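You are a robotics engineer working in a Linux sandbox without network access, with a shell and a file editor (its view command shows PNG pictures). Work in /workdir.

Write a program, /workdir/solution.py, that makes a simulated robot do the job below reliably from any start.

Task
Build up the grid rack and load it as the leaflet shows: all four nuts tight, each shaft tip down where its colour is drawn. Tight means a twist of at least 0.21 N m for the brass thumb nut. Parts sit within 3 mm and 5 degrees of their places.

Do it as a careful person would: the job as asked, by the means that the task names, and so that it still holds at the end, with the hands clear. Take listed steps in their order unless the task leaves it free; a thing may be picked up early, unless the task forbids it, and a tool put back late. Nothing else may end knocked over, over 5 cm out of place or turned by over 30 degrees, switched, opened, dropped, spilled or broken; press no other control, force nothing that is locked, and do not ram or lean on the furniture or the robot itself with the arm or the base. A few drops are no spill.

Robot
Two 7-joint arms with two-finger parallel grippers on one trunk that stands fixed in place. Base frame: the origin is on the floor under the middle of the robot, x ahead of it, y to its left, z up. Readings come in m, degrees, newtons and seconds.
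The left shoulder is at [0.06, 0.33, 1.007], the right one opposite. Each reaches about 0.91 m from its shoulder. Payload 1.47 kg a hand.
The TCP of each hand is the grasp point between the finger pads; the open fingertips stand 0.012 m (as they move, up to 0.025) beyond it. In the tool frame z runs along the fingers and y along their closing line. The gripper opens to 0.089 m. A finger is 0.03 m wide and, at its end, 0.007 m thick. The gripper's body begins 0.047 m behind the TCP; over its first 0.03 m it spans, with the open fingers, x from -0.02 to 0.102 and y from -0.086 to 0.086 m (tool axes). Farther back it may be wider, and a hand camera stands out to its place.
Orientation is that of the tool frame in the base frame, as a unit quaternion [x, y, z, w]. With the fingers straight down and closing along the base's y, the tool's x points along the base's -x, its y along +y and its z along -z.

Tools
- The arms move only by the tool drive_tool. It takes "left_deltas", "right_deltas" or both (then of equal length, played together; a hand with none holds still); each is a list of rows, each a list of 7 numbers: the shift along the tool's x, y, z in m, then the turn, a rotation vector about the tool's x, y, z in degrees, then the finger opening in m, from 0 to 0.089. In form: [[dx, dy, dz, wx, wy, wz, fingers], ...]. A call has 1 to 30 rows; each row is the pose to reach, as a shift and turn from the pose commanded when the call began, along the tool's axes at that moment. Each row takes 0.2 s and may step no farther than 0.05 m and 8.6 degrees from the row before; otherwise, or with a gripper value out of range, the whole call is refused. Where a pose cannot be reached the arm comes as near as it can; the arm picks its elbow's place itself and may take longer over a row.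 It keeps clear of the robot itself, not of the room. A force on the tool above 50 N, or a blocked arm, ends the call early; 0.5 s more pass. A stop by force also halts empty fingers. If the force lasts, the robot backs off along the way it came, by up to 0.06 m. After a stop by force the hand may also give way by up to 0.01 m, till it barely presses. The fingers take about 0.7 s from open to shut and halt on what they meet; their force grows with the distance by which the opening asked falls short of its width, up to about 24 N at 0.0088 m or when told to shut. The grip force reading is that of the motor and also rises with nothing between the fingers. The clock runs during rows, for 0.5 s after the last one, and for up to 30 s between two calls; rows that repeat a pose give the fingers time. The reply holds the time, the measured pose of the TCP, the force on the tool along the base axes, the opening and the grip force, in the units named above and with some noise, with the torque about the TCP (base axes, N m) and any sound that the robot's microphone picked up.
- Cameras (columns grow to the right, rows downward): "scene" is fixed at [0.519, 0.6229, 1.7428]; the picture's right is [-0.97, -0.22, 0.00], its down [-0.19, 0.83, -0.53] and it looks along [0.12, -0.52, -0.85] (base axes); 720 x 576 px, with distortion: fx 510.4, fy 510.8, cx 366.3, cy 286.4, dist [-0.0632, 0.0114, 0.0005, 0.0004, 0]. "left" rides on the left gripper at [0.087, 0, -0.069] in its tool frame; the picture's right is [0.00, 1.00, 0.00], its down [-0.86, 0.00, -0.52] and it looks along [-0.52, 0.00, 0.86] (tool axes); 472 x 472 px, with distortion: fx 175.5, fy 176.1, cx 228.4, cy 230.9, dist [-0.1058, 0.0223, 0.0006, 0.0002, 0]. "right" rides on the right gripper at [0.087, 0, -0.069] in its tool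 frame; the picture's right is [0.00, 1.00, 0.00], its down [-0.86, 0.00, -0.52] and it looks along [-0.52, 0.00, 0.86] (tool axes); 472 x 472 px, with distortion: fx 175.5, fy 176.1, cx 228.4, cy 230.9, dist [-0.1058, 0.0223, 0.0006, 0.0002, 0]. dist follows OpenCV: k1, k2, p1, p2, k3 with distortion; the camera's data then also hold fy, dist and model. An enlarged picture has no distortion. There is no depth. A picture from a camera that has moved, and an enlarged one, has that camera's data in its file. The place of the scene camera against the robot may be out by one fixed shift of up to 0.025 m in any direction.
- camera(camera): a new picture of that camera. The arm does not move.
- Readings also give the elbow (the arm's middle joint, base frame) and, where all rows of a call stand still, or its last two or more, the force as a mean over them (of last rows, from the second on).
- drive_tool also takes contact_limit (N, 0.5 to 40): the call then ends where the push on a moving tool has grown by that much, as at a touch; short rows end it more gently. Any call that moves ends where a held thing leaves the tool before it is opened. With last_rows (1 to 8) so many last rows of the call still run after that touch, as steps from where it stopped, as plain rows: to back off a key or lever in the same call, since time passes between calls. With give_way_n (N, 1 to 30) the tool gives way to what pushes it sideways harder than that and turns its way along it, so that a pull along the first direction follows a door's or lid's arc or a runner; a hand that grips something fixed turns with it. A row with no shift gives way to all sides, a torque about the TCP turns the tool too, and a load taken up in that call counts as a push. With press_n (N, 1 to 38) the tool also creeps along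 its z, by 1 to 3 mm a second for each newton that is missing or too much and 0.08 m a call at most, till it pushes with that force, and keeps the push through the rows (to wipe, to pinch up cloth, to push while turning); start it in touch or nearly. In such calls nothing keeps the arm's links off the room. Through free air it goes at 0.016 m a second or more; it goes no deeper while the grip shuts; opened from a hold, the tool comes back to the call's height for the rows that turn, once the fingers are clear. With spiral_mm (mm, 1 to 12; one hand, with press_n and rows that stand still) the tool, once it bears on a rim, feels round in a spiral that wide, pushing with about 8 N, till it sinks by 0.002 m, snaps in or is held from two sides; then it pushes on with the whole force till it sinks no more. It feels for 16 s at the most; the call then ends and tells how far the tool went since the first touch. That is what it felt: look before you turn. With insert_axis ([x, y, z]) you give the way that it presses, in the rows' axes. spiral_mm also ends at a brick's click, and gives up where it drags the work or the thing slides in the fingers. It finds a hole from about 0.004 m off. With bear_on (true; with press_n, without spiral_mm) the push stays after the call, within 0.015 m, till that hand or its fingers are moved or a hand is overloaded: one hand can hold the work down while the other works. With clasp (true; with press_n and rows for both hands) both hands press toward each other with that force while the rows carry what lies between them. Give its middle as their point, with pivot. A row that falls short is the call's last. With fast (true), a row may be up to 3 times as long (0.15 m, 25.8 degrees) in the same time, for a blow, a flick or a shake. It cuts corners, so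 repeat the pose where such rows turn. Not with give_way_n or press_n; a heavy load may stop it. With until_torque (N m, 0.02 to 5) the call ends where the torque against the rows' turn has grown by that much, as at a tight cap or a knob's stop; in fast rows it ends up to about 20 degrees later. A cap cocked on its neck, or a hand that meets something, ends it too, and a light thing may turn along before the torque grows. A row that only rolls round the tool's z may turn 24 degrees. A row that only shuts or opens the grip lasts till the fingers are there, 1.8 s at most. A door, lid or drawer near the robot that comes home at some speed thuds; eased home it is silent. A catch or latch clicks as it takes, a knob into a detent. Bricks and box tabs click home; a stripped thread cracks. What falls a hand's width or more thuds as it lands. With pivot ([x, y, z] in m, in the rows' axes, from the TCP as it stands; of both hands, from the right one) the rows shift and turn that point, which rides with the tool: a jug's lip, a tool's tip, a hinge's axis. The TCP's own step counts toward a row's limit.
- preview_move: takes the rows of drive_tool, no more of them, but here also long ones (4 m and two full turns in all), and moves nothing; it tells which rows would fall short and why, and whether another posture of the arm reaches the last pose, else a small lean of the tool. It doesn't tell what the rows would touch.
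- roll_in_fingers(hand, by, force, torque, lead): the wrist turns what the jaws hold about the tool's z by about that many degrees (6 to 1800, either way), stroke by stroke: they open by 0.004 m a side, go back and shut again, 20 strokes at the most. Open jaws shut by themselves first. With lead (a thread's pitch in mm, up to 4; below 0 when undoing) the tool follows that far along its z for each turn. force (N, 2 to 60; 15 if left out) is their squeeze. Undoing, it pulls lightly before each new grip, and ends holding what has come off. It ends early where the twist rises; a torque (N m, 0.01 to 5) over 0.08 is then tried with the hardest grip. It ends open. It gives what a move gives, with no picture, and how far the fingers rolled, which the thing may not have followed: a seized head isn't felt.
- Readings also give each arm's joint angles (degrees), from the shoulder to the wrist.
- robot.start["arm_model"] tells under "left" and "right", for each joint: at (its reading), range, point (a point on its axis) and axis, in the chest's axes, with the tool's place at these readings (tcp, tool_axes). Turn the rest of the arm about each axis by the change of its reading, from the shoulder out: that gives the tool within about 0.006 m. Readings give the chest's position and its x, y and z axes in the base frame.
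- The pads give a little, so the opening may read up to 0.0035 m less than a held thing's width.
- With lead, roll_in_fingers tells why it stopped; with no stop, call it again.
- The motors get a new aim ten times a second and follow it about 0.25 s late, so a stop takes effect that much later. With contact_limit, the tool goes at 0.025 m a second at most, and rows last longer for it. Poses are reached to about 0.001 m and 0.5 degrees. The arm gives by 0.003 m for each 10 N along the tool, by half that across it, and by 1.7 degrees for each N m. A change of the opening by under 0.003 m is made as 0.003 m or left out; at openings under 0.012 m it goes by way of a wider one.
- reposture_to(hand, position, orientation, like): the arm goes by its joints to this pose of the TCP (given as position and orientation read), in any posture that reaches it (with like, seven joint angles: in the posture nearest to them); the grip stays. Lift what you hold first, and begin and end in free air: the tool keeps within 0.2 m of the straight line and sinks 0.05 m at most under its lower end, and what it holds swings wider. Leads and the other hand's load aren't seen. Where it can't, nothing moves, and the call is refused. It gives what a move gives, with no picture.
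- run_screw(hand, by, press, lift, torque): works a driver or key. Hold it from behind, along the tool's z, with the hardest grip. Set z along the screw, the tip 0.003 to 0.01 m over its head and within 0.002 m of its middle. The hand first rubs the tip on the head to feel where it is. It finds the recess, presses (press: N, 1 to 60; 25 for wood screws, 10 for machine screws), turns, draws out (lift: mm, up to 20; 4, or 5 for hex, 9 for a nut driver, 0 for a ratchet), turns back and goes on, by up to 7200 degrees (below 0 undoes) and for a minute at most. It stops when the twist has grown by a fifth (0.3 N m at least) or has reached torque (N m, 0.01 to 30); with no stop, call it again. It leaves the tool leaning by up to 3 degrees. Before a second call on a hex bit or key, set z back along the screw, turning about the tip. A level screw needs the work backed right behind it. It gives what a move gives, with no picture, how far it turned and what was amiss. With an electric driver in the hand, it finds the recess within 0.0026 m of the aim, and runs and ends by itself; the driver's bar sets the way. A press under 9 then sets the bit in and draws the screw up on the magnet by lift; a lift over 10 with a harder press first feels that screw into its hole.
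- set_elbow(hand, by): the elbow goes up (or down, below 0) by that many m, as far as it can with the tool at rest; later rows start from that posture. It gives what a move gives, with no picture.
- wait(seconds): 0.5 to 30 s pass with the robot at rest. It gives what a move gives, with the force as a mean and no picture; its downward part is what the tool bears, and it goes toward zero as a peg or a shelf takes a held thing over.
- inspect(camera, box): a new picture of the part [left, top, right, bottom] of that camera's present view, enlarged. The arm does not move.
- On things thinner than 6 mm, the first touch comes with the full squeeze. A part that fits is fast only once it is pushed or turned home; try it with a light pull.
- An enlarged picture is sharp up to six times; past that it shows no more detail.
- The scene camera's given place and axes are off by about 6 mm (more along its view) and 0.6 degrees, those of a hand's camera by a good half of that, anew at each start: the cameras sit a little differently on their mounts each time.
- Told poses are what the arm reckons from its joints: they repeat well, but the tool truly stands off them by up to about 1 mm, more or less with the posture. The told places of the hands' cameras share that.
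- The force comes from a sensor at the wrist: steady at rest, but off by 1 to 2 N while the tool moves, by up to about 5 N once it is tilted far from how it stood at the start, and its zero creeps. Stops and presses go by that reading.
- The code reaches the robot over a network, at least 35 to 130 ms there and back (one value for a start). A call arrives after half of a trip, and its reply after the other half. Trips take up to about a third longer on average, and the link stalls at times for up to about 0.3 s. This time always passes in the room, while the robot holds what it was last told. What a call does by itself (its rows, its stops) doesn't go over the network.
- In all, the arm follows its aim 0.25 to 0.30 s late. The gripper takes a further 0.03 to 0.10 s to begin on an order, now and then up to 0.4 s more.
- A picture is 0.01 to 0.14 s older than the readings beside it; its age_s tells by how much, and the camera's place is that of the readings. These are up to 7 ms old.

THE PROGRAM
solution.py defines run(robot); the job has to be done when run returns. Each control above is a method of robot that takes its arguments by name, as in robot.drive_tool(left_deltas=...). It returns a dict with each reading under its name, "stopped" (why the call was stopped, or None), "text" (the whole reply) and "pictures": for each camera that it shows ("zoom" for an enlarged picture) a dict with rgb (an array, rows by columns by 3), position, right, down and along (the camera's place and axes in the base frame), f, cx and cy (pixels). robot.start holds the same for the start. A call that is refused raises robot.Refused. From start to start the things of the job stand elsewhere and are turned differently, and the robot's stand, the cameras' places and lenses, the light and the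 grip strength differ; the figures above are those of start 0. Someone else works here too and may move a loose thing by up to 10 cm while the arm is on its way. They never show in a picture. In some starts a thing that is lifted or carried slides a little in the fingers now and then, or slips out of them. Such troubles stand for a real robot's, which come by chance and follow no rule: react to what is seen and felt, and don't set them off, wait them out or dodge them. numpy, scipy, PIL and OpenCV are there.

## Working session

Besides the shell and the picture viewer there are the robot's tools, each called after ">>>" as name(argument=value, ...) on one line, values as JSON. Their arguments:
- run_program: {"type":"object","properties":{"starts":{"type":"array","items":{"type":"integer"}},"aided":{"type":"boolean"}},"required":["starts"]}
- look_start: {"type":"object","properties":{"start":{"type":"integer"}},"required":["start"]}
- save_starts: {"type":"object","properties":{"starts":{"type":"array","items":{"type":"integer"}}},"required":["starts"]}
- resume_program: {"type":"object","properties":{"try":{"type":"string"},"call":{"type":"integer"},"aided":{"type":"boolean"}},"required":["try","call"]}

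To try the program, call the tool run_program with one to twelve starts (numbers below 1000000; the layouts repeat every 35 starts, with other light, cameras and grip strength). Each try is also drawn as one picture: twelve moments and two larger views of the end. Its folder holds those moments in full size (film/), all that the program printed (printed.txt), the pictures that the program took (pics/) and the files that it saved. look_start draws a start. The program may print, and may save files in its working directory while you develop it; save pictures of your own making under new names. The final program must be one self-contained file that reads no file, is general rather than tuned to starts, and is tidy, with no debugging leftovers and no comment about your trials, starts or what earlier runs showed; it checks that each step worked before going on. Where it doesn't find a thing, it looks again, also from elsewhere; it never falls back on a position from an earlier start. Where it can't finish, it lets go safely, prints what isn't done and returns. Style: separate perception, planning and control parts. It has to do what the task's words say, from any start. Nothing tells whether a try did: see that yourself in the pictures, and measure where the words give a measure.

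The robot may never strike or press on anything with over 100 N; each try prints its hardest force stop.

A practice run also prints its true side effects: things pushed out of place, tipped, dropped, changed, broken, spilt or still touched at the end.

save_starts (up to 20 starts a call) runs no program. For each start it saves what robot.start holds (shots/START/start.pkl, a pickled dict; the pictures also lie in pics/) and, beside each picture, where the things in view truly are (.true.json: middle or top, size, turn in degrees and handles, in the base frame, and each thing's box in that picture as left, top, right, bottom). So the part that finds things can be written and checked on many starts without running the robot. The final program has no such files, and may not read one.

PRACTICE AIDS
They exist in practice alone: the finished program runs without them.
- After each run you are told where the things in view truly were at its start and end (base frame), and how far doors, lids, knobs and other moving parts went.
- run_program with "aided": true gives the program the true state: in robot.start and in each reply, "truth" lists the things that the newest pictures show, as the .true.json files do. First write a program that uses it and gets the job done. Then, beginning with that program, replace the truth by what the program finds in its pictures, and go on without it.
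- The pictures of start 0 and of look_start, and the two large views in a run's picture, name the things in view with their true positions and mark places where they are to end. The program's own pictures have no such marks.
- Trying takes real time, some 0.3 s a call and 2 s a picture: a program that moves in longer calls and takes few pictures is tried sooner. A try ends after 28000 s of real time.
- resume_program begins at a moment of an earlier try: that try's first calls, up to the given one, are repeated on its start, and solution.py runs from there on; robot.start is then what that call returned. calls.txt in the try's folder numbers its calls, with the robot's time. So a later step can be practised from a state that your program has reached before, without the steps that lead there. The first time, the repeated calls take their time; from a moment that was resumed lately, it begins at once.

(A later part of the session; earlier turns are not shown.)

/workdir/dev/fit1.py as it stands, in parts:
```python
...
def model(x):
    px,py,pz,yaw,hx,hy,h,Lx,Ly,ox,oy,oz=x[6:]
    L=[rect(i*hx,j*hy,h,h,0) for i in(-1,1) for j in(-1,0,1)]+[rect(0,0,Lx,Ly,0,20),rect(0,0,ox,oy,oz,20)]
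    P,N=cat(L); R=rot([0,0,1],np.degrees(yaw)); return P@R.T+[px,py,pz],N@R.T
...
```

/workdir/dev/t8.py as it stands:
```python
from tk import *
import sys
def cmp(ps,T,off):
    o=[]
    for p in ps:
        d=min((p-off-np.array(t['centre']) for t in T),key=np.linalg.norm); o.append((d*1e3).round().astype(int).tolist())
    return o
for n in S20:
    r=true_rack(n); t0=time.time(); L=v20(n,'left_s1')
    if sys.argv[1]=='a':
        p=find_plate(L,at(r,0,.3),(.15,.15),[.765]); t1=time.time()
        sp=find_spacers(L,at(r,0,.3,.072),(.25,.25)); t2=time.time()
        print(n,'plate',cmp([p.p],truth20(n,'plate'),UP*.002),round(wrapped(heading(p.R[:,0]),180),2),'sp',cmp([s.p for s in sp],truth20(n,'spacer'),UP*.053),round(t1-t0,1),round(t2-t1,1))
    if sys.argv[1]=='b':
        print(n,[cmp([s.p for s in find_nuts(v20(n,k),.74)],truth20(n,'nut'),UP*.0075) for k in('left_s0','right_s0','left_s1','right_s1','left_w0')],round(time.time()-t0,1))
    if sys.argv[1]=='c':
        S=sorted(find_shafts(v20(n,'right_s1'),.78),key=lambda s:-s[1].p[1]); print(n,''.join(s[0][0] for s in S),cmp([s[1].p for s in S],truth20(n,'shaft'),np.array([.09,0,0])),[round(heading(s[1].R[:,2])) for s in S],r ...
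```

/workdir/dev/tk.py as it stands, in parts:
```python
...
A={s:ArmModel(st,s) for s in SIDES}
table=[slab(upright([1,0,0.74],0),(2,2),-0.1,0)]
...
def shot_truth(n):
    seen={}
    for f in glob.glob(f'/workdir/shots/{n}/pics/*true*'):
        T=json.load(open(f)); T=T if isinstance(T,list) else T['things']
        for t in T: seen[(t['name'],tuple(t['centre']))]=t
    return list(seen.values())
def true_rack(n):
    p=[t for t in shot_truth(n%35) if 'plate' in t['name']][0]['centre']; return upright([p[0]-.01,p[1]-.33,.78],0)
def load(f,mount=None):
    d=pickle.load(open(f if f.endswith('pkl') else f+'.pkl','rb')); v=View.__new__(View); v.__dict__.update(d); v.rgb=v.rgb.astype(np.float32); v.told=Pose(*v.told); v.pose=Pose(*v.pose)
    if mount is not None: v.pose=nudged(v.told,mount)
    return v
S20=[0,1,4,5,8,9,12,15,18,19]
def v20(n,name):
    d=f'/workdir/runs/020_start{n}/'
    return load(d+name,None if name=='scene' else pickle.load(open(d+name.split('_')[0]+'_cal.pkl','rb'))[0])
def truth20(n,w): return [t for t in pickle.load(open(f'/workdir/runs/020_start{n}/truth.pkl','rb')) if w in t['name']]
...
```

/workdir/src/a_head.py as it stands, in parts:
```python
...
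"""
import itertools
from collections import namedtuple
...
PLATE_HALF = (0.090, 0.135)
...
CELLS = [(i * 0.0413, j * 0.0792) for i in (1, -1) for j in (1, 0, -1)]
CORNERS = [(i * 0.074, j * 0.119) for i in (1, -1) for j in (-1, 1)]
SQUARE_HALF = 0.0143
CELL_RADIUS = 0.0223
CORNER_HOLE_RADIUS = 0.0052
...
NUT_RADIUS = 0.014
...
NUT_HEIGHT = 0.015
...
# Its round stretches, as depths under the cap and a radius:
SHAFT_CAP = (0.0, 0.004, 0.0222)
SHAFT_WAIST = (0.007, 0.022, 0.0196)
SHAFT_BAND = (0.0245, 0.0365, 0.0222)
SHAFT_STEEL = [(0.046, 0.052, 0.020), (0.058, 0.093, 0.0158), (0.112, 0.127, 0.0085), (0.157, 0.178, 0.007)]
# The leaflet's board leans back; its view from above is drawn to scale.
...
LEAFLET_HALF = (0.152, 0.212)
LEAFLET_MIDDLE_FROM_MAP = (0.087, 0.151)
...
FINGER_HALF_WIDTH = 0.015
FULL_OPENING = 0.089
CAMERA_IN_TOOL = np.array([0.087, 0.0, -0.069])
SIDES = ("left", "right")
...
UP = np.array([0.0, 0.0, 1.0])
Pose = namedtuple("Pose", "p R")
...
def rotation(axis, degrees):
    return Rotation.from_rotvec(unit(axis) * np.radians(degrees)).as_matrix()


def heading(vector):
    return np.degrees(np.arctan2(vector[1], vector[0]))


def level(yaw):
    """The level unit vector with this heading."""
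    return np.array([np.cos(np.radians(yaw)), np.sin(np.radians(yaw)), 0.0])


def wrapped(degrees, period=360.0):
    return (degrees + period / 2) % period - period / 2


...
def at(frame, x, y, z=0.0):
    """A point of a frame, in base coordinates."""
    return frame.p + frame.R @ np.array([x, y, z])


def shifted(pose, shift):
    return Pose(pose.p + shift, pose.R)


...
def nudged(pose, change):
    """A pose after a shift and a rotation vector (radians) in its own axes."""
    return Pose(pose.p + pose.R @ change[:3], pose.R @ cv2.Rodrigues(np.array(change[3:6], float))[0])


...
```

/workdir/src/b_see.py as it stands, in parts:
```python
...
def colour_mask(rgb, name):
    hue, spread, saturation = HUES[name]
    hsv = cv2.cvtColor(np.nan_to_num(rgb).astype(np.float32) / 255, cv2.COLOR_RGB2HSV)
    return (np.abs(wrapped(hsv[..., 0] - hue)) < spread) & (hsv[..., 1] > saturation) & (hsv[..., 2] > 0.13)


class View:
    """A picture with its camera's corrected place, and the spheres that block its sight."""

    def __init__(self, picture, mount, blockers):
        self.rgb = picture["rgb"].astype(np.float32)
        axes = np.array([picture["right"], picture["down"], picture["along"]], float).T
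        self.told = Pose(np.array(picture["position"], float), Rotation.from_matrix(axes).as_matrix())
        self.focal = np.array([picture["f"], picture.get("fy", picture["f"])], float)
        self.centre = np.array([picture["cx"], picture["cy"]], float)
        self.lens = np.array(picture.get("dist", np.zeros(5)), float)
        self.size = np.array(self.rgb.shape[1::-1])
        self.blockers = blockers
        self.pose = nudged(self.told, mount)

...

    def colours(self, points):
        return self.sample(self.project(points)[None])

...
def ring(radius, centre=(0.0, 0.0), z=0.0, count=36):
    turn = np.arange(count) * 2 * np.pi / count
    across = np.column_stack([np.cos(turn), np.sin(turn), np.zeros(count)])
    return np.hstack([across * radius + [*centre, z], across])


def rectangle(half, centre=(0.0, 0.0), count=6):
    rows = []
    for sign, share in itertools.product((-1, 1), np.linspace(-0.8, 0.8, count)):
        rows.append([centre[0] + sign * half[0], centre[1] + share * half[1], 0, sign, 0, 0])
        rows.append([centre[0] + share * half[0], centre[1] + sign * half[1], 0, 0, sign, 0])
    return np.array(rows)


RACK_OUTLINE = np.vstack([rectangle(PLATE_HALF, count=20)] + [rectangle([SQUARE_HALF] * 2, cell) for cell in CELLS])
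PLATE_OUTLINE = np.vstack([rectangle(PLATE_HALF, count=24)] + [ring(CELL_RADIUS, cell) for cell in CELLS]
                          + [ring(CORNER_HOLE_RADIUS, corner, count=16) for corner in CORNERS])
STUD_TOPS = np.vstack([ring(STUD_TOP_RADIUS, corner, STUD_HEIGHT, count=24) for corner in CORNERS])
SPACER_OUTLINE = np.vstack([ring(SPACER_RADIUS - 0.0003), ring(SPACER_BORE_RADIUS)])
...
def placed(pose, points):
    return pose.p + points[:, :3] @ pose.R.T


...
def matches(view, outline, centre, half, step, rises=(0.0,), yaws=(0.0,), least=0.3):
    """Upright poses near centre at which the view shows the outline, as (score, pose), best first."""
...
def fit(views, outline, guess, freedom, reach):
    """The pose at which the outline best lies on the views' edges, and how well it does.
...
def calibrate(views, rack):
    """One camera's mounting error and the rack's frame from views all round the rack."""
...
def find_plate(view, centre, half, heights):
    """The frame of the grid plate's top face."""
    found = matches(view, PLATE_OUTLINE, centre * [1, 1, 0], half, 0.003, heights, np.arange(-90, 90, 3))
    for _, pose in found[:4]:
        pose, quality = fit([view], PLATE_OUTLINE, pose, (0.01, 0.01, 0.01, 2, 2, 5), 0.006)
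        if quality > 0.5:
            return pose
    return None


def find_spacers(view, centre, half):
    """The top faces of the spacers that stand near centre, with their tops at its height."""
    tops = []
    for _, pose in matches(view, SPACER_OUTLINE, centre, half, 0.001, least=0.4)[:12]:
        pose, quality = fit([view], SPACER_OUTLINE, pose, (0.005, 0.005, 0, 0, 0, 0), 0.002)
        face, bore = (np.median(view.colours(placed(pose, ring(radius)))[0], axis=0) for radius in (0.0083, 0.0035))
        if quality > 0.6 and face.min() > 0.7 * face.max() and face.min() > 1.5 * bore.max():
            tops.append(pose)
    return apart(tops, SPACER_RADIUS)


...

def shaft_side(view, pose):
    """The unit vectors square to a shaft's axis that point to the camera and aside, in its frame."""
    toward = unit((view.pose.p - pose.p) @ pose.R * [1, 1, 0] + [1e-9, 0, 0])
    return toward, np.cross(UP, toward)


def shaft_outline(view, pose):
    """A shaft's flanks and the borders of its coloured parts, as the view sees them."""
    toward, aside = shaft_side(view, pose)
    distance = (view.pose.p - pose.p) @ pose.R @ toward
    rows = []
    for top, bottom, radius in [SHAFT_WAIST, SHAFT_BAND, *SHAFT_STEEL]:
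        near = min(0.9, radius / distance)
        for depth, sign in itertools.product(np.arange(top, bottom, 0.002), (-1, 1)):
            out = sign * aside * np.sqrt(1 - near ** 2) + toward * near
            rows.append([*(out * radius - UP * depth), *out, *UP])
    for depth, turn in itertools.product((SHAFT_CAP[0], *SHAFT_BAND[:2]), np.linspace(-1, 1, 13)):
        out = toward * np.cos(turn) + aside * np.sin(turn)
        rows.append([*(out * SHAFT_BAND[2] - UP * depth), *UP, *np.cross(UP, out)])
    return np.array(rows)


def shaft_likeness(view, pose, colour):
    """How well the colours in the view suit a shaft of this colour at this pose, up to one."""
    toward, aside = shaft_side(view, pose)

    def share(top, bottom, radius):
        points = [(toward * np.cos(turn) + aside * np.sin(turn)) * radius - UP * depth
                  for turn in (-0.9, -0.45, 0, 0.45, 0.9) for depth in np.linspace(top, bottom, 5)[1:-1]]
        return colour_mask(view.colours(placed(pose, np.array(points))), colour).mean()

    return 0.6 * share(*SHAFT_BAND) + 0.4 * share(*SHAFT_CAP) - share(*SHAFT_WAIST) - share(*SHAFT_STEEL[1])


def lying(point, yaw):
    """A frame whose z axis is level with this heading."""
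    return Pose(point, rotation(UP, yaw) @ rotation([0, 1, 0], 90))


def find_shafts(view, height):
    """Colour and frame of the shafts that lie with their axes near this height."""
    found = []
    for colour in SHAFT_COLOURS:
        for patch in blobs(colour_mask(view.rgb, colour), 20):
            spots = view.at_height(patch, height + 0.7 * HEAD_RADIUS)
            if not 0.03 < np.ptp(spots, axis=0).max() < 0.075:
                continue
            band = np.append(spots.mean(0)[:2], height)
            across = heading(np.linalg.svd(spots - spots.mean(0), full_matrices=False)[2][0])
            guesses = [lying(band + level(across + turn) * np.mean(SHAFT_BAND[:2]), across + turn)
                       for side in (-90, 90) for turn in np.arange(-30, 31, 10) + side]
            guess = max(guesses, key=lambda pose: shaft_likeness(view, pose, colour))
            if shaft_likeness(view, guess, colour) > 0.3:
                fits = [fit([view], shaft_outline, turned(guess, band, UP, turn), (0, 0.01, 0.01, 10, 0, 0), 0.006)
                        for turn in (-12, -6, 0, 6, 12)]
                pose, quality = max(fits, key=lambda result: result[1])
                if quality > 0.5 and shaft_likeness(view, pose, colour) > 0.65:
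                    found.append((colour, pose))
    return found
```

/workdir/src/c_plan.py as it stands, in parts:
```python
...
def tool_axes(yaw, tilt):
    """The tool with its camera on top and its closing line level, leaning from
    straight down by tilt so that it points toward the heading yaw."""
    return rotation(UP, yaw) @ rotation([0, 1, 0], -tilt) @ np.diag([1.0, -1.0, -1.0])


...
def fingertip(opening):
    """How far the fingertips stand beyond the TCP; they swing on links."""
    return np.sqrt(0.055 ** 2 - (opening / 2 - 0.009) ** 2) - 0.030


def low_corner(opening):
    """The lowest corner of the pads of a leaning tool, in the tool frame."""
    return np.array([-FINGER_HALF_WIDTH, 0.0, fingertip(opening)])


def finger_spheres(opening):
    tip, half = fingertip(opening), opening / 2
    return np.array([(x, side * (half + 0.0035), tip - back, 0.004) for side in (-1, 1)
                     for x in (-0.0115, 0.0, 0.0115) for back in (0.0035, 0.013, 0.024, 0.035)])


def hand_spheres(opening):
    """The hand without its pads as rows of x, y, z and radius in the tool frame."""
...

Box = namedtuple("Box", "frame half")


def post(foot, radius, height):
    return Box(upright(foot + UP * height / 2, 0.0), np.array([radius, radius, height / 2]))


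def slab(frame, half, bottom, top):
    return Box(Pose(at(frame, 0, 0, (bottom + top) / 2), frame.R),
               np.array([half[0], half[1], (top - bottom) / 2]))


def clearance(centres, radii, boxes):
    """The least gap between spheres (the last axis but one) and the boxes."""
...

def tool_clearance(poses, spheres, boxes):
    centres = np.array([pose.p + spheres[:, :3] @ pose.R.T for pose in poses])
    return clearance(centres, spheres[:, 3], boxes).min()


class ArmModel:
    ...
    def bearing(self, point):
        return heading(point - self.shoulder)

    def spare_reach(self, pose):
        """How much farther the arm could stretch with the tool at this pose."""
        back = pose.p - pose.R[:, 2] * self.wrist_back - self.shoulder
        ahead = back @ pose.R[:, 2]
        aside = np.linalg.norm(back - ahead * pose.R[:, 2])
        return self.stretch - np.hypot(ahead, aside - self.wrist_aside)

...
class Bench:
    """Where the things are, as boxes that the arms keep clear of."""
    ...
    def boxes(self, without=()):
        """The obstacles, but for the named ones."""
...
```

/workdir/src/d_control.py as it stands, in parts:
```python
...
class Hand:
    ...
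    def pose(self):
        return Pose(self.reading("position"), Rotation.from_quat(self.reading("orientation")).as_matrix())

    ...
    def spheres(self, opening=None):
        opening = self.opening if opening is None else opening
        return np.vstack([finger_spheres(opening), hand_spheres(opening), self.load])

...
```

View /workdir/pics/b.png

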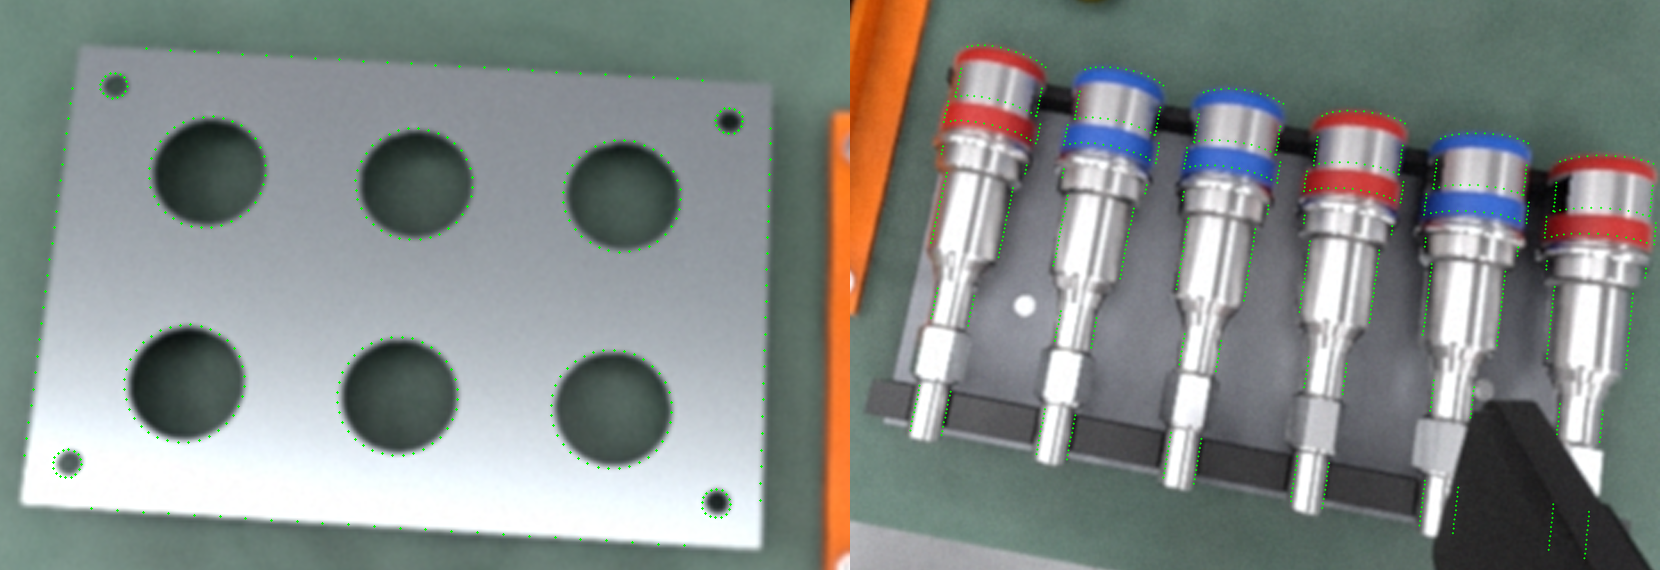

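```bash
cd /workdir/src; python3 - <<'E'
s=open('b_see.py').read()
a=s.index('def shaft_outline'); b=s.index('def shaft_likeness')
s=s[:a]+'''def head_outline(view, pose):
    """The borders of a shaft's cap and band, as the view sees them from the side."""
    toward, aside = shaft_side(view, pose)
    radius = SHAFT_BAND[2]
    near = min(0.9, radius / ((view.pose.p - pose.p) @ pose.R @ toward))
    rows = []
    for depth, sign in itertools.product((0.002, *np.linspace(*SHAFT_BAND[:2], 7)[1:-1]), (-1, 1)):
        out = sign * aside * np.sqrt(1 - near ** 2) + toward * near
        rows.append([*(out * radius - UP * depth), *out, *UP])
    for depth, turn in itertools.product((SHAFT_CAP[1], *SHAFT_BAND[:2]), np.linspace(-1, 1, 15)):
        out = toward * np.cos(turn) + aside * np.sin(turn)
        rows.append([*(out * radius - UP * depth), *UP, *np.cross(UP, out)])
    return np.array(rows)


'''+s[b:]
a=s.index('                fits = [fit([view], shaft_outline'); b=s.index('                    found.append((colour, pose))')
s=s[:a]+'''                pose, quality = fit([view.only(colour)], head_outline, guess, (0, 0.01, 0.01, 15, 0, 0), 0.004)
                if quality > 0.4 and shaft_likeness(view, pose, colour) > 0.65:
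'''+s[b:]
s=s.replace('''    def colours(self''','''    def only(self, colour):
        """The same view with nothing in it but one colour."""
        view = copy.copy(self)
        view.rgb = cv2.GaussianBlur(np.dstack([colour_mask(self.rgb, colour)] * 3) * np.float32(255), (0, 0), 0.8)
        return view

    def colours(self''')
s=s.replace("share(*SHAFT_STEEL[1])","share(*SHAFT_BODY)")
s=s.replace('''RACK_OUTLINE = np.vstack([rectangle(PLATE_HALF, count=20)] + [rectangle([SQUARE_HALF] * 2, cell) for cell in CELLS])
PLATE_OUTLINE = np.vstack([rectangle(PLATE_HALF, count=24)] + [ring(CELL_RADIUS, cell) for cell in CELLS]
                          + [ring(CORNER_HOLE_RADIUS, corner, count=16) for corner in CORNERS])''','''def hole(outline):
    return outline * [1, 1, 1, -1, -1, -1]


def sharp(outline):
    """An outline without the edges whose wall faces the camera and so shows a second edge."""
    def seen(view, pose):
        toward = (view.pose.p - pose.p) @ pose.R - outline[:, :3]
        return outline[(toward * outline[:, 3:6]).sum(1) < 0.08 * toward[:, 2]]
    return seen


RACK_OUTLINE = np.vstack([rectangle(PLATE_HALF, count=20)]
                         + [hole(rectangle([SQUARE_HALF] * 2, cell)) for cell in CELLS])
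PLATE_OUTLINE = np.vstack([rectangle(PLATE_HALF, count=24)] + [hole(ring(CELL_RADIUS, cell)) for cell in CELLS]
                          + [hole(ring(CORNER_HOLE_RADIUS, corner, count=16)) for corner in CORNERS])''')
s=s.replace("fit([view], PLATE_OUTLINE, pose, (0.01, 0.01, 0.01, 2, 2, 5), 0.006)\n        if quality > 0.5:","fit([view], sharp(PLATE_OUTLINE), pose, (0.01, 0.01, 0.01, 0, 0, 5), 0.006)\n        if quality > 0.35:")
open('b_see.py','w').write(s)
s=open('a_head.py').read()
s=s.replace("SHAFT_STEEL = [(0.046, 0.052, 0.020), (0.058, 0.093, 0.0158), (0.112, 0.127, 0.0085), (0.157, 0.178, 0.007)]","SHAFT_BODY = (0.056, 0.095, 0.0158)\nSHAFT_TIP = (0.154, 0.180, 0.007)").replace("import itertools","import copy\nimport itertools")
open('a_head.py','w').write(s)
E
cd ../dev; cat > t9.py <<'E'
from tk import *
import tk
fe=tk.find_edges
for off,sh in[(0,0),(-.5,0),(0,1),(-.5,1)]:
    tk.find_edges=(lambda v,o,p,r: fe(v,sharp(o)(v,p) if o is RACK_OUTLINE else o,p,r)) if sh else fe
    E=[];W=[];Q=[]
    for n in S20:
        r=true_rack(n)
        for s in SIDES:
            vs=[v20(n,f'{s}_c{k}') for k in range(6)]; w=v20(n,s+'_w0'); z=v20(n,s+'_s0')
            for v in vs+[w,z]: v.centre=v.centre+off
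            m,p,q=calibrate(vs,shifted(r,[.002,-.002,.003])); E.append([*(p.p-r.p)*1e3,heading(p.R[:,0])]); Q.append(q)
            for v in(w,z): v.pose=nudged(v.told,m)
            a,b=[fit([v],RACK_OUTLINE,p,(.01,.01,0,0,0,2),.004)[0].p for v in(w,z)]; W.append([*(a-b)[:2]*1e3,*(b-r.p)[:2]*1e3])
    print(off,sh,np.mean(E,0).round(2),np.std(E,0).round(2),np.abs(E).max(0).round(1),np.round([min(Q),np.mean(Q)],2),np.mean(W,0).round(2),np.std(W,0).round(2))
E
python3 t9.py;  for k in a c; do python3 t8.py $k | sed 's/, /,/g'; done
```

```text
0 0 [ 0.12  0.12 -0.14 -0.05] [0.89 0.78 0.65 0.14] [1.6 1.7 1.9 0.4] [0.62 0.87] [0.45 0.84 0.43 0.21] [0.35 0.46 0.93 0.74]
-0.5 0 [ 0.12  0.12 -0.13 -0.05] [0.89 0.78 0.63 0.13] [1.6 1.7 1.9 0.3] [0.63 0.87] [-0.06  0.24  0.3   0.07] [0.19 0.27 0.92 0.73]
0 1 [ 0.14  0.07 -0.37 -0.06] [0.9  0.76 0.7  0.17] [1.7 1.7 2.4 0.6] [0.69 0.87] [0.49 0.87 0.42 0.18] [0.34 0.52 0.93 0.72]
-0.5 1 [ 0.14  0.08 -0.37 -0.06] [0.89 0.76 0.71 0.16] [1.6 1.7 2.4 0.5] [0.69 0.88] [-0.03  0.28  0.28  0.04] [0.18 0.32 0.91 0.73]
0 plate [[1,0,1]] 0.02 sp [] 0.2 0.4
1 plate [[2,1,0]] -0.12 sp [] 0.2 0.3
4 plate [[0,1,1]] -0.05 sp [[0,1,0],[0,2,0]] 0.2 0.3
5 plate [[2,2,0]] -0.04 sp [[1,3,0],[1,2,0],[1,3,0]] 0.2 0.3
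8 plate [[1,-1,1]] 0.03 sp [[0,-1,0],[1,0,0],[0,-1,0],[1,0,0]] 0.2 0.3
9 plate [[2,0,0]] 0.16 sp [] 0.2 0.3
12 plate [[0,1,-1]] 0.13 sp [[0,1,0],[0,1,0],[0,1,0],[0,1,0]] 0.2 0.3
15 plate [[1,0,0]] 0.2 sp [] 0.2 0.4
18 plate [[1,-1,-1]] 0.14 sp [] 0.2 0.3
19 plate [[1,-1,-1]] -0.27 sp [[0,-1,0],[0,0,0],[-1,0,0]] 0.3 0.3
0 rbbbbrrbb [[-3,2,0],[-32,1,0],[-4,1,0],[-3,2,0],[-32,2,0],[-32,1,0],[-3,1,0],[-3,3,0],[-32,2,0]] [1,-180,0,0,180,178,-1,1,-180] 0.6
1 rrbbbbrrbbrr [[-3,1,0],[-31,1,0],[-31,1,0],[-3,0,0],[-31,1,0],[-3,0,0],[-3,1,0],[-32,1,0],[-32,0,0],[-3,-1,0],[-4,10,0],[-32,0,0]] [1,180,180,-1,-180,0,1,-179,-179,-2,4,-179] 0.6
4 rrbbbbrrbr [[-3,1,0],[-32,0,0],[-3,1,0],[-32,1,0],[-3,1,0],[-31,1,0],[-3,1,0],[-32,0,0],[-3,1,0],[-3,12,0]] [1,-180,0,-180,2,-180,0,179,0,6] 0.6
5 rrbbbrrbr [[-4,1,0],[-33,0,0],[-3,0,0],[-4,2,0],[-33,0,0],[-4,0,0],[-33,0,0],[-4,2,0],[-6,14,0]] [0,180,-1,2,179,1,-180,1,7] 0.6
8 rrbbbrbbr [[-2,1,0],[-31,1,0],[-31,0,0],[-2,0,0],[-2,0,0],[-2,-1,0],[-32,0,0],[-2,0,0],[-3,9,0]] [0,178,180,-1,0,-1,-179,-1,6] 0.6
9 rrbbbbrrbbr [[-2,0,0],[-30,-1,0],[-2,0,0],[-31,-1,0],[-2,0,0],[-31,-1,0],[-31,0,0],[-2,0,0],[-31,0,0],[-3,-1,0],[-3,11,0]] [1,179,0,180,1,-179,-179,0,180,-1,6] 0.6
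12 rrbbbbrrbbr [[-1,1,0],[-30,-1,0],[-29,0,0],[-1,-1,0],[-1,0,0],[-29,-1,0],[-30,0,0],[-1,0,0],[-30,0,0],[-1,-1,0],[-1,9,0]] [2,-179,180,-1,1,180,-180,0,-180,0,4] 0.6
15 rrbbbbrrbbr [[-3,1,0],[-32,1,0],[-3,1,0],[-32,1,0],[-3,1,0],[-32,0,0],[-32,0,0],[-3,0,0],[-3,1,0],[-32,0,0],[-3,12,0]] [1,179,0,179,1,180,179,-1,1,179,6] 0.6
18 rrbbbbrrbbr [[-4,1,0],[-32,0,0],[-33,0,0],[-4,0,0],[-4,0,0],[-33,0,0],[-4,1,0],[-33,1,0],[-4,1,0],[-33,0,0],[-5,9,0]] [1,179,180,-1,0,-180,0,-180,1,-180,5] 0.6
19 rrbbbbrrbbrr [[-3,-1,0],[-31,-1,0],[-31,-1,0],[-3,-2,0],[-3,0,0],[-32,0,0],[-32,0,0],[-3,-1,0],[-32,0,0],[-4,-2,0],[-33,0,0],[-4,-1,0]] [0,178,179,-2,1,180,-180,0,180,-2,179,0] 0.6
```

```bash
cd /workdir/src; sed -i 's/self.centre = np.array(\[picture\["cx"\], picture\["cy"\]\], float)/self.centre = np.array([picture["cx"], picture["cy"]], float) - 0.5/' b_see.py; cd ../dev; python3 - <<'E'
s=open('tk.py').read()
s=s.replace("    return load(d+name,None if name=='scene' else pickle.load(open(d+name.split('_')[0]+'_cal.pkl','rb'))[0])","""    def ld(k,m=None):
        v=load(d+k,m); v.centre=v.centre-.5; return v
    side=name.split('_')[0]; f=d+side+'_cal2.pkl'
    if name=='scene': return ld(name)
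    if not os.path.exists(f): pickle.dump(calibrate([ld(f'{side}_c{k}') for k in range(6)],true_rack(n))[0],open(f,'wb'))
    return ld(name,pickle.load(open(f,'rb')))""")
open('tk.py','w').write(s)
E
cat > t7.py <<'E'
from tk import *
d=np.arange(-.005,.19,.0005); acc=[]; br=[]
for n in S20:
    v=v20(n,'right_s1')
    for t in truth20(n,'blue')[:2]:
        c=np.array(t['centre']); P=c+np.column_stack([.09-d,0*d,0*d+.0222]); im=v.colours(P)[0]; acc.append(im[:,2]-im[:,0]); P[:,2]-=.015; br.append(v.colours(P)[0][:,0])
a=np.nanmean(acc,0); b=np.nanmean(br,0); print(d[1:][np.diff(a>a.max()/2)!=0]*1e3, d[1:][np.diff(b>b[-40]*.65)!=0][-1]*1e3)
for n in (0,1,9):
  v=v20(n,'left_s1'); r=true_rack(n)
  for sc,pose in matches(v,SPACER_OUTLINE,at(r,0,.3,.072),(.25,.25),.001,least=.4)[:6]:
    pose,q=fit([v],SPACER_OUTLINE,pose,(.005,.005,0,0,0,0),.002); print(n,round(sc,2),pose.p,round(q,2),[np.median(v.colours(placed(pose,ring(radius)))[0],axis=0).round() for radius in(.0083,.0035)])
E
python3 t7.py
```

```text
[ 0.5  7.5 28.  39. ] 179.99999999999983
0 0.97 [0.5823 0.4229 0.852 ] 0.56 [array([255., 255., 255.], dtype=float32), array([89., 87., 90.], dtype=float32)]
0 0.96 [0.5819 0.3556 0.852 ] 0.57 [array([255., 255., 255.], dtype=float32), array([ 98.,  97., 100.], dtype=float32)]
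0 0.96 [0.5828 0.2924 0.852 ] 0.51 [array([255., 255., 255.], dtype=float32), array([87., 86., 89.], dtype=float32)]
0 0.64 [0.6291 0.2671 0.852 ] 0.56 [array([243., 120.,  53.], dtype=float32), array([255., 237., 232.], dtype=float32)]
0 0.57 [0.6443 0.3037 0.852 ] 0.39 [array([238., 246., 251.], dtype=float32), array([231., 240., 246.], dtype=float32)]
0 0.57 [0.6441 0.494  0.852 ] 0.29 [array([254., 255., 255.], dtype=float32), array([242., 246., 246.], dtype=float32)]
1 0.96 [0.6336 0.1933 0.852 ] 0.56 [array([255., 255., 254.], dtype=float32), array([36., 33., 30.], dtype=float32)]
1 0.96 [0.6337 0.2581 0.852 ] 0.54 [array([254., 254., 254.], dtype=float32), array([31., 28., 26.], dtype=float32)]
1 0.96 [0.6336 0.3239 0.852 ] 0.58 [array([253., 251., 249.], dtype=float32), array([43., 40., 38.], dtype=float32)]
1 0.96 [0.6335 0.3889 0.852 ] 0.54 [array([255., 254., 254.], dtype=float32), array([29., 24., 21.], dtype=float32)]
1 0.9 [0.6088 0.216  0.852 ] 0.26 [array([233., 192.,  99.], dtype=float32), array([155., 128.,  61.], dtype=float32)]
1 0.62 [0.6793 0.1714 0.852 ] 0.42 [array([209.,  99.,  33.], dtype=float32), array([250., 236., 228.], dtype=float32)]
9 0.96 [0.6335 0.422  0.852 ] 0.57 [array([244., 240., 240.], dtype=float32), array([35., 30., 32.], dtype=float32)]
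9 0.96 [0.6338 0.2922 0.852 ] 0.54 [array([244., 239., 240.], dtype=float32), array([25., 20., 22.], dtype=float32)]
9 0.96 [0.6339 0.357  0.852 ] 0.53 [array([244., 239., 239.], dtype=float32), array([25., 22., 23.], dtype=float32)]
9 0.63 [0.6811 0.2664 0.852 ] 0.4 [array([194.,  90.,  34.], dtype=float32), array([236., 207., 200.], dtype=float32)]
9 0.57 [0.6961 0.4936 0.852 ] 0.29 [array([223., 224., 227.], dtype=float32), array([192., 193., 195.], dtype=float32)]
9 0.57 [0.6965 0.3048 0.852 ] 0.28 [array([195., 196., 199.], dtype=float32), array([169., 170., 171.], dtype=float32)]
```

```bash
cd /workdir/src; python3 - <<'E'
s=open('a_head.py').read()
s=s.replace("(0.0, 0.004, 0.0222)","(0.0, 0.0073, 0.0222)").replace("(0.007, 0.022, 0.0196)","(0.010, 0.025, 0.0196)").replace("(0.0245, 0.0365, 0.0222)","(0.028, 0.039, 0.0222)")
open('a_head.py','w').write(s)
s=open('b_see.py').read()
s=s.replace("0.001, least=0.4)[:12]:\n        pose, quality = fit([view], SPACER_OUTLINE, pose, (0.005, 0.005, 0, 0, 0, 0), 0.002)","0.001, least=0.6)[:12]:\n        pose, _ = fit([view], SPACER_OUTLINE, pose, (0.005, 0.005, 0, 0, 0, 0), 0.002)").replace("if quality > 0.6 and face.min() > 0.7","if face.min() > 0.7")
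s=s.replace("(0.002, *np.linspace","(0.003, 0.005, *np.linspace")
a=s.index('def shaft_likeness'); b=s.index('def lying')
s=s[:a]+'''def shaft_likeness(view, pose, colour):
    """How well the colours in the view suit a shaft of this colour at this pose, up to one."""
    toward, aside = shaft_side(view, pose)

    def colours(top, bottom, radius):
        points = [(toward * np.cos(turn) + aside * np.sin(turn)) * radius - UP * depth
                  for turn in (-0.9, -0.45, 0, 0.45, 0.9) for depth in np.linspace(top, bottom, 7)[1:-1]]
        return view.colours(placed(pose, np.array(points)))

    band, cap, waist, body = (colour_mask(colours(*part), colour).mean()
                              for part in (SHAFT_BAND, SHAFT_CAP, SHAFT_WAIST, SHAFT_BODY))
    steel = np.mean([colour_mask(colours(*part), "steel").mean() for part in (SHAFT_BODY, SHAFT_TIP)])
    return 0.4 * band + 0.3 * cap + 0.3 * steel - waist - body


'''+s[b:]
s=s.replace('''                if quality > 0.4 and shaft_likeness(view, pose, colour) > 0.65:
                    found.append((colour, pose))
    return found''','''                likeness = shaft_likeness(view, pose, colour)
                if quality > 0.3 and likeness > 0.6:
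                    found.append((likeness + quality / 2, Shaft(colour, pose)))
    shafts = []
    for _, shaft in sorted(found, key=lambda pair: -pair[0]):
        if all(np.linalg.norm(at(shaft.pose, 0, 0, -0.02) - at(other.pose, 0, 0, -0.02)) > 0.03 for other in shafts):
            shafts.append(shaft)
    return shafts''').replace("def shaft_side(",'Shaft = namedtuple("Shaft", "colour pose")\n\n\ndef shaft_side(')
a=s.index('HUES ='); b=s.index('class View')
s=s[:a]+'''# Hue, its spread, the least and the most saturation, and the least brightness.
COLOURS = {"red": (355, 16, 0.5, 1, 0.13), "blue": (222, 20, 0.45, 1, 0.13), "orange": (23, 10, 0.55, 1, 0.13),
           "brass": (48, 13, 0.33, 1, 0.13), "steel": (0, 180, 0, 0.17, 0.3)}


def colour_mask(rgb, name):
    hue, spread, least, most, brightness = COLOURS[name]
    h, s, v = cv2.split(cv2.cvtColor(np.nan_to_num(rgb).astype(np.float32) / 255, cv2.COLOR_RGB2HSV))
    return (np.abs(wrapped(h - hue)) <= spread) & (s >= least) & (s <= most) & (v > brightness)


'''+s[b:]
open('b_see.py','w').write(s)
E
cd ../dev;  for k in a c; do python3 t8.py $k | sed 's/, /,/g'; done
```

```text
0 plate [[0,-1,1]] 0.02 sp [[0,1,0],[0,-1,0],[1,0,0]] 0.4 0.2
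1 plate [[2,1,0]] -0.12 sp [[2,1,0],[2,1,0],[2,2,0],[2,2,0]] 0.2 0.2
4 plate [[0,1,1]] -0.06 sp [[0,1,0],[0,1,0],[0,2,0]] 0.4 0.1
5 plate [[1,2,0]] -0.03 sp [[1,3,0],[1,3,0],[1,2,0],[1,3,0]] 0.4 0.2
8 plate [[1,-1,0]] 0.02 sp [[0,-1,0],[1,0,0],[0,-1,0],[0,0,0]] 0.5 0.2
9 plate [[2,0,0]] 0.16 sp [[2,0,0],[2,0,0],[2,0,0]] 0.2 0.2
12 plate [[0,1,-1]] 0.13 sp [[0,1,0],[0,0,0],[0,1,0]] 0.5 0.2
15 plate [[0,0,0]] 0.2 sp [[1,0,0],[0,0,0],[0,-1,0]] 0.5 0.2
18 plate [[1,-1,-1]] 0.14 sp [[0,0,0],[1,0,0],[1,-1,0],[0,-1,0]] 0.5 0.2
19 plate [[1,-1,-1]] -0.25 sp [[0,0,0],[0,-1,0],[0,0,0]] 0.5 0.1
0 rbbrbr [[0,1,0],[0,1,0],[0,1,0],[0,0,0],[0,2,0],[0,13,0]] [0,0,0,-1,0,6] 0.8
1 rbbrbr [[1,0,0],[0,0,0],[0,1,0],[0,0,0],[0,0,0],[-1,13,0]] [-1,0,0,1,0,7] 0.8
4 rbbrbr [[0,0,0],[0,1,0],[0,1,0],[0,0,0],[0,1,0],[-1,13,0]] [-1,0,0,0,1,7] 0.8
5 rbbrbr [[-1,0,0],[0,0,0],[-1,1,0],[-1,0,0],[-37,0,0],[-37,0,0]] [-1,0,0,1,-178,-180] 0.7
8 rbbrbr [[1,0,0],[1,0,0],[0,0,0],[0,0,0],[0,0,0],[0,13,0]] [-2,0,-1,1,0,8] 0.7
9 rbbrbr [[1,-1,0],[1,-1,0],[1,-1,0],[1,-1,0],[0,11,0],[0,12,0]] [0,-1,1,0,6,7] 0.7
12 rbbrbr [[2,0,0],[2,-1,0],[2,-1,0],[2,0,0],[1,11,0],[1,9,0]] [1,0,0,1,7,7] 0.7
15 rbbrbr [[0,1,0],[0,0,0],[0,0,0],[0,0,0],[0,1,0],[0,13,0]] [0,0,0,-1,0,5] 0.7
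18 rbbrbr [[-1,1,0],[-1,0,0],[-1,1,0],[-1,1,0],[-1,0,0],[-3,17,0]] [1,0,1,1,0,9] 0.7
19 rbbrbr [[1,-2,0],[1,-2,0],[0,-1,0],[0,-1,0],[0,-1,0],[-2,14,0]] [-1,-1,0,0,1,8] 0.7
```

```bash
cd /workdir/src; python3 - <<'E'
s=open('c_plan.py').read()
s=s.replace('''        back = pose.p - pose.R[:, 2] * self.wrist_back - self.shoulder
        ahead = back @ pose.R[:, 2]
        aside = np.linalg.norm(back - ahead * pose.R[:, 2])
''','''        forward = pose.R[..., 2]
        back = pose.p - forward * self.wrist_back - self.shoulder
        ahead = (back * forward).sum(-1)
        aside = np.linalg.norm(np.cross(back, forward), axis=-1)
''')
s=s.replace('''def tool_clearance(poses, spheres, boxes):
    centres = np.array([pose.p + spheres[:, :3] @ pose.R.T for pose in poses])
    return clearance(centres, spheres[:, 3], boxes).min()
''','''def stacked(poses):
    return Pose(np.array([pose.p for pose in poses]), np.array([pose.R for pose in poses]))


def gaps(many, spheres, boxes):
    """The clearance of spheres that ride on the tool, for each of many stacked poses."""
    return clearance(many.p[:, None] + spheres[:, :3] @ many.R.transpose(0, 2, 1), spheres[:, 3], boxes)


def tool_clearance(poses, spheres, boxes):
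    return gaps(stacked(poses), spheres, boxes).min()
''')
s+='''def room(model, many, opening, bench, without):
    """How freely the hand stands at each of many poses; its pads may come close to the table."""
    fingers = gaps(many, finger_spheres(opening), bench.boxes([*without, "table"]))
    body = gaps(many, hand_spheres(opening), bench.boxes(without))
    return np.minimum(np.minimum(fingers, body), model.spare_reach(many) - 0.003)


def withdrawn(many, distance, rise):
    """Poses drawn back along the fingers and raised."""
    return Pose(many.p - many.R[..., 2] * distance + UP * rise, many.R)


NUT_OPENING = 0.038
NUT_PAD_HEIGHT = 0.003
GRIP_ANGLES = np.array(list(itertools.product(range(-90, 91, 10), range(15, 71, 5))), float)
GRIP_AXES = np.array([tool_axes(swing, tilt) for swing, tilt in GRIP_ANGLES])
DRAG_AXES = np.array([axes @ rotation(UP, roll) for axes in GRIP_AXES[::3] for roll in (-90, -45, 0, 45, 90)])


def nut_pads(tilt):
    """The point of the tool frame that stands on a nut's axis, level with the pads' lowest corner."""
    inward = FINGER_HALF_WIDTH * np.clip(1 - np.asarray(tilt) / 35, 0.1, 1)
    slope = np.radians(tilt)
    return low_corner(2 * NUT_RADIUS) + (inward * np.array([np.cos(slope), 0 * slope, np.sin(slope)])).T


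def nut_grip(model, nut, bench, without):
    """The best pose in which to take a nut, the pose to come from, and its merit; None without room."""
    axes = rotation(UP, model.bearing(nut)) @ GRIP_AXES
    swing, tilt = GRIP_ANGLES.T
    grips = Pose(nut + UP * (NUT_PAD_HEIGHT - NUT_HEIGHT) - (axes @ nut_pads(tilt)[:, :, None])[:, :, 0], axes)
    best = None
    for back, rise in ((0.0, 0.05), (0.04, 0.025)):
        space = np.min([room(model, withdrawn(grips, back * share, rise * share), NUT_OPENING, bench, without)
                        for share in (0, 0.3, 0.6, 1)], axis=0)
        merit = np.minimum(space, 0.012) * 1000 - np.abs(swing) / 25 - np.abs(tilt - 45) / 12 - back * 10
        k = np.argmax(np.where(space > 0.003, merit, -np.inf))
        if space[k] > 0.003 and (best is None or merit[k] > best.merit):
            grip = Pose(grips.p[k], grips.R[k])
            best = Grip(grip, withdrawn(grip, back, rise), merit[k])
    return best


def nut_drag(model, nut, shift, bench, without):
    """The pose in which the shut fingers press on a nut to drag it by shift; None without room."""
    axes = rotation(UP, model.bearing(nut)) @ DRAG_AXES
    corners = np.array([(x * FINGER_HALF_WIDTH, y * FINGER_THICKNESS, fingertip(0.0)) for x in (-1, 1) for y in (-1, 1)])
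    spots = corners @ axes.transpose(0, 2, 1)
    lowest = spots[:, :, 2] < spots[:, :, 2].min(1, keepdims=True) + 1e-4
    presses = Pose(nut - (spots * lowest[:, :, None]).sum(1) / lowest.sum(1, keepdims=True), axes)
    way = [shift * share for share in np.linspace(0, 1, 6)] + [end + UP * rise for end in (0, shift) for rise in (0.02, 0.04)]
    space = np.min([room(model, shifted(presses, step), 0.0, bench, without) for step in way], axis=0)
    k = np.argmax(space)
    press = Pose(presses.p[k], presses.R[k])
    return Grip(press, shifted(press, UP * 0.04), space[k] * 1000) if space[k] > 0.003 else None


'''
s=s.replace('Box = namedtuple("Box", "frame half")','Box = namedtuple("Box", "frame half")\nGrip = namedtuple("Grip", "pose approach merit")')
open('c_plan.py','w').write(s)
s=open('a_head.py').read()
s=s.replace("FULL_OPENING =","FINGER_THICKNESS = 0.007\nFULL_OPENING =")
open('a_head.py','w').write(s)
E
cd ../dev; cat > t3.py <<'E'
from tk import *
LF={1:(.9786,-.2748,-9.9),4:(.8995,-.1233,-1.4),5:(1.027,-.121,21.8),8:(.98,-.204,7.1),9:(.969,-.1355,6.3),12:(.9627,-.0294,-7),15:(.964,-.095,12.9),18:(1.013,-.2,18.6),19:(1.0,-.03,7.3)}
def mkb(n,built):
    r=true_rack(n); B=Bench(r)
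    B.things['cradle']=[slab(Pose(at(r,-.06,-.365),r.R),(.095,.17),-.04,.024)]
    if n in LF:
        c=Pose(np.array([*LF[n][:2],.8]),rotation(UP,LF[n][2])@rotation([0,1,0],-60)); B.things['leaflet']=[slab(Pose(at(c,*LEAFLET_MIDDLE_FROM_MAP),c.R),LEAFLET_HALF,-.01,.004)]
    if built: B.things['built']=[post(at(r,*c),.0113,.126) for c in CORNERS]+[slab(r,PLATE_HALF,.106,.109)]
    else: B.things['early']=[slab(Pose(at(r,.01,.33),r.R),PLATE_HALF,-.04,-.015)]+[post(at(r,-.138,.212+.065*k,-.04),.0113,.112) for k in range(4)]
    return B
def anyg(c,B):
    g=[(round(x.merit,1),s[0]) for s in SIDES for x in [nut_grip(A[s],c,B,[])] if x]; return max(g) if g else None
if __name__=='__main__':
  for n in range(20):
    B0,B1=mkb(n,0),mkb(n,1)
    for t in shot_truth(n):
        if 'nut' not in t['name']: continue
        c=np.array(t['centre'])+UP*.0075; t0=time.time(); g=anyg(c,B1)
        if g is None or g[0]<6:
            print(n,(c-B0.rack.p)[:2].round(3),'built',g,'early',anyg(c,B0),round(time.time()-t0,2))
            if g is None:
              for B in (B0,B1):
                out=[]
                for d in (.03,.06,.1,.15):
                    for a in range(0,360,45):
                        sh=level(a)*d; P=c-UP*.007+np.linspace(.3,1,8)[:,None]*sh
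                        if clearance(P[:,None],np.array([.014]),B.boxes(['table'])).min()<.002: continue
                        g=anyg(c+sh,B) or anyg(c+sh,B1)
                        if g:
                            for s in SIDES:
                                x=nut_drag(A[s],c,sh,B,[])
                                if x: out.append((d,a,s[0],round(x.merit),round(g[0])))
                print('   ',out[:8],round(time.time()-t0))
E
python3 t3.py | sed 's/np.float64//g; s/, /,/g'
```

```text
1 [ 0.118 -0.206] built None early ((3.5),'r') 0.3
    [(0.06,270,'r',3,3),(0.1,270,'r',3,3),(0.15,270,'r',3,3)] 7
    [(0.06,270,'r',3,3),(0.1,270,'r',3,3),(0.15,270,'r',3,3)] 13
4 [0.11  0.022] built None early None 0.3
    [(0.03,45,'l',7,5)] 4
    [] 7
10 [-0.108 -0.05 ] built ((3.2),'r') early ((3.2),'r') 0.29
12 [0.147 0.119] built None early None 0.32
    [(0.03,0,'l',4,4),(0.03,45,'l',12,11),(0.03,90,'l',12,6),(0.06,45,'l',4,12),(0.06,90,'l',12,11),(0.06,135,'l',10,2),(0.1,90,'l',12,12),(0.15,90,'l',12,12)] 9
    [(0.03,0,'l',9,4),(0.03,45,'l',15,7),(0.03,90,'l',15,9),(0.06,45,'l',5,11),(0.06,90,'l',15,11),(0.06,135,'l',14,2),(0.1,90,'l',15,12),(0.1,135,'l',14,12)] 17
18 [0.11 0.1 ] built None early None 0.3
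    [] 4
    [] 9
19 [0.143 0.021] built None early ((11.2),'l') 0.3
    [(0.03,45,'l',14,8),(0.03,90,'l',14,10),(0.03,135,'l',5,6),(0.03,225,'l',6,4),(0.03,270,'l',14,11),(0.06,90,'l',8,5),(0.06,270,'l',14,7)] 7
    [] 13
```

```bash
cd /workdir/dev; cat > t7.py <<'E'
from t3 import *
def tr(n,rel,built):
    B=mkb(n,built); c=at(B.rack,*rel,-.0245)
    ang=np.array(list(itertools.product(range(-100,101,10),range(10,61,5),range(-90,91,15))),float)
    for s in SIDES:
        a=A[s]; axes=np.array([tool_axes(a.bearing(c)+sw,t)@rotation(UP,r) for sw,t,r in ang])
        corners=np.array([(x*.015,y*.007,fingertip(0.)) for x in(-1,1) for y in(-1,1)]); spots=corners@axes.transpose(0,2,1); low=spots[:,:,2]<spots[:,:,2].min(1,keepdims=True)+1e-4
        P=Pose(c-(spots*low[:,:,None]).sum(1)/low.sum(1,keepdims=True),axes); sp=room(a,P,0.,B,[])
        print(n,built,s,[(ang[k].astype(int).tolist(),round(sp[k]*1e3,1),round(a.spare_reach(P)[k]*1e3)) for k in np.argsort(-sp)[:4]])
for b in(0,1):
  tr(18,(.11,.1),b); tr(4,(.11,.022),b); tr(1,(.118,-.206),b)
E
python3 t7.py | sed 's/np.float64//g; s/, /,/g'
```

```text
18 0 left [([-50,55,-75],(5.8),23),([-50,50,-75],(4.4),19),([40,30,75],(3.4),6),([50,40,-15],(3.4),13)]
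18 0 right [([10,60,-30],(-8.4),-5),([-10,60,30],(-8.4),-5),([0,60,30],(-8.5),-5),([0,60,-30],(-8.5),-5)]
4 0 left [([0,25,30],(9.9),13),([0,25,-45],(9.8),14),([0,25,15],(9.7),14),([-10,25,-60],(9.6),13)]
4 0 right [([0,50,45],(-2.6),0),([0,50,-45],(-2.6),0),([20,55,-30],(-2.8),0),([0,50,-15],(-2.9),0)]
1 0 left [([10,60,-75],(-102.7),-100),([-10,60,75],(-102.7),-100),([0,60,90],(-103.3),-100),([0,60,-90],(-103.3),-100)]
1 0 right [([0,35,45],(12.9),16),([-20,40,15],(12.7),20),([20,40,60],(12.3),19),([0,35,-30],(12.2),15)]
18 1 left [([-50,60,-75],(2.1),25),([-50,55,-75],(-1.6),23),([-60,50,90],(-2.7),2),([-60,50,-90],(-2.7),2)]
18 1 right [([0,45,0],(-31.1),-21),([-10,45,0],(-31.1),-23),([10,45,0],(-31.1),-23),([20,45,0],(-32.2),-29)]
4 1 left [([-30,60,-75],(-18.0),66),([-30,60,-60],(-21.2),67),([-40,60,-90],(-21.9),55),([-30,60,-90],(-21.9),74)]
4 1 right [([40,60,-75],(-23.6),-13),([40,60,-60],(-24.9),-16),([40,60,-45],(-28.8),-19),([30,60,-90],(-29.5),-3)]
1 1 left [([10,60,-75],(-102.7),-100),([-10,60,75],(-102.7),-100),([0,60,90],(-103.3),-100),([0,60,-90],(-103.3),-100)]
1 1 right [([0,35,45],(12.9),16),([20,40,60],(12.3),19),([0,35,-30],(12.2),15),([0,35,30],(12.2),15)]
```

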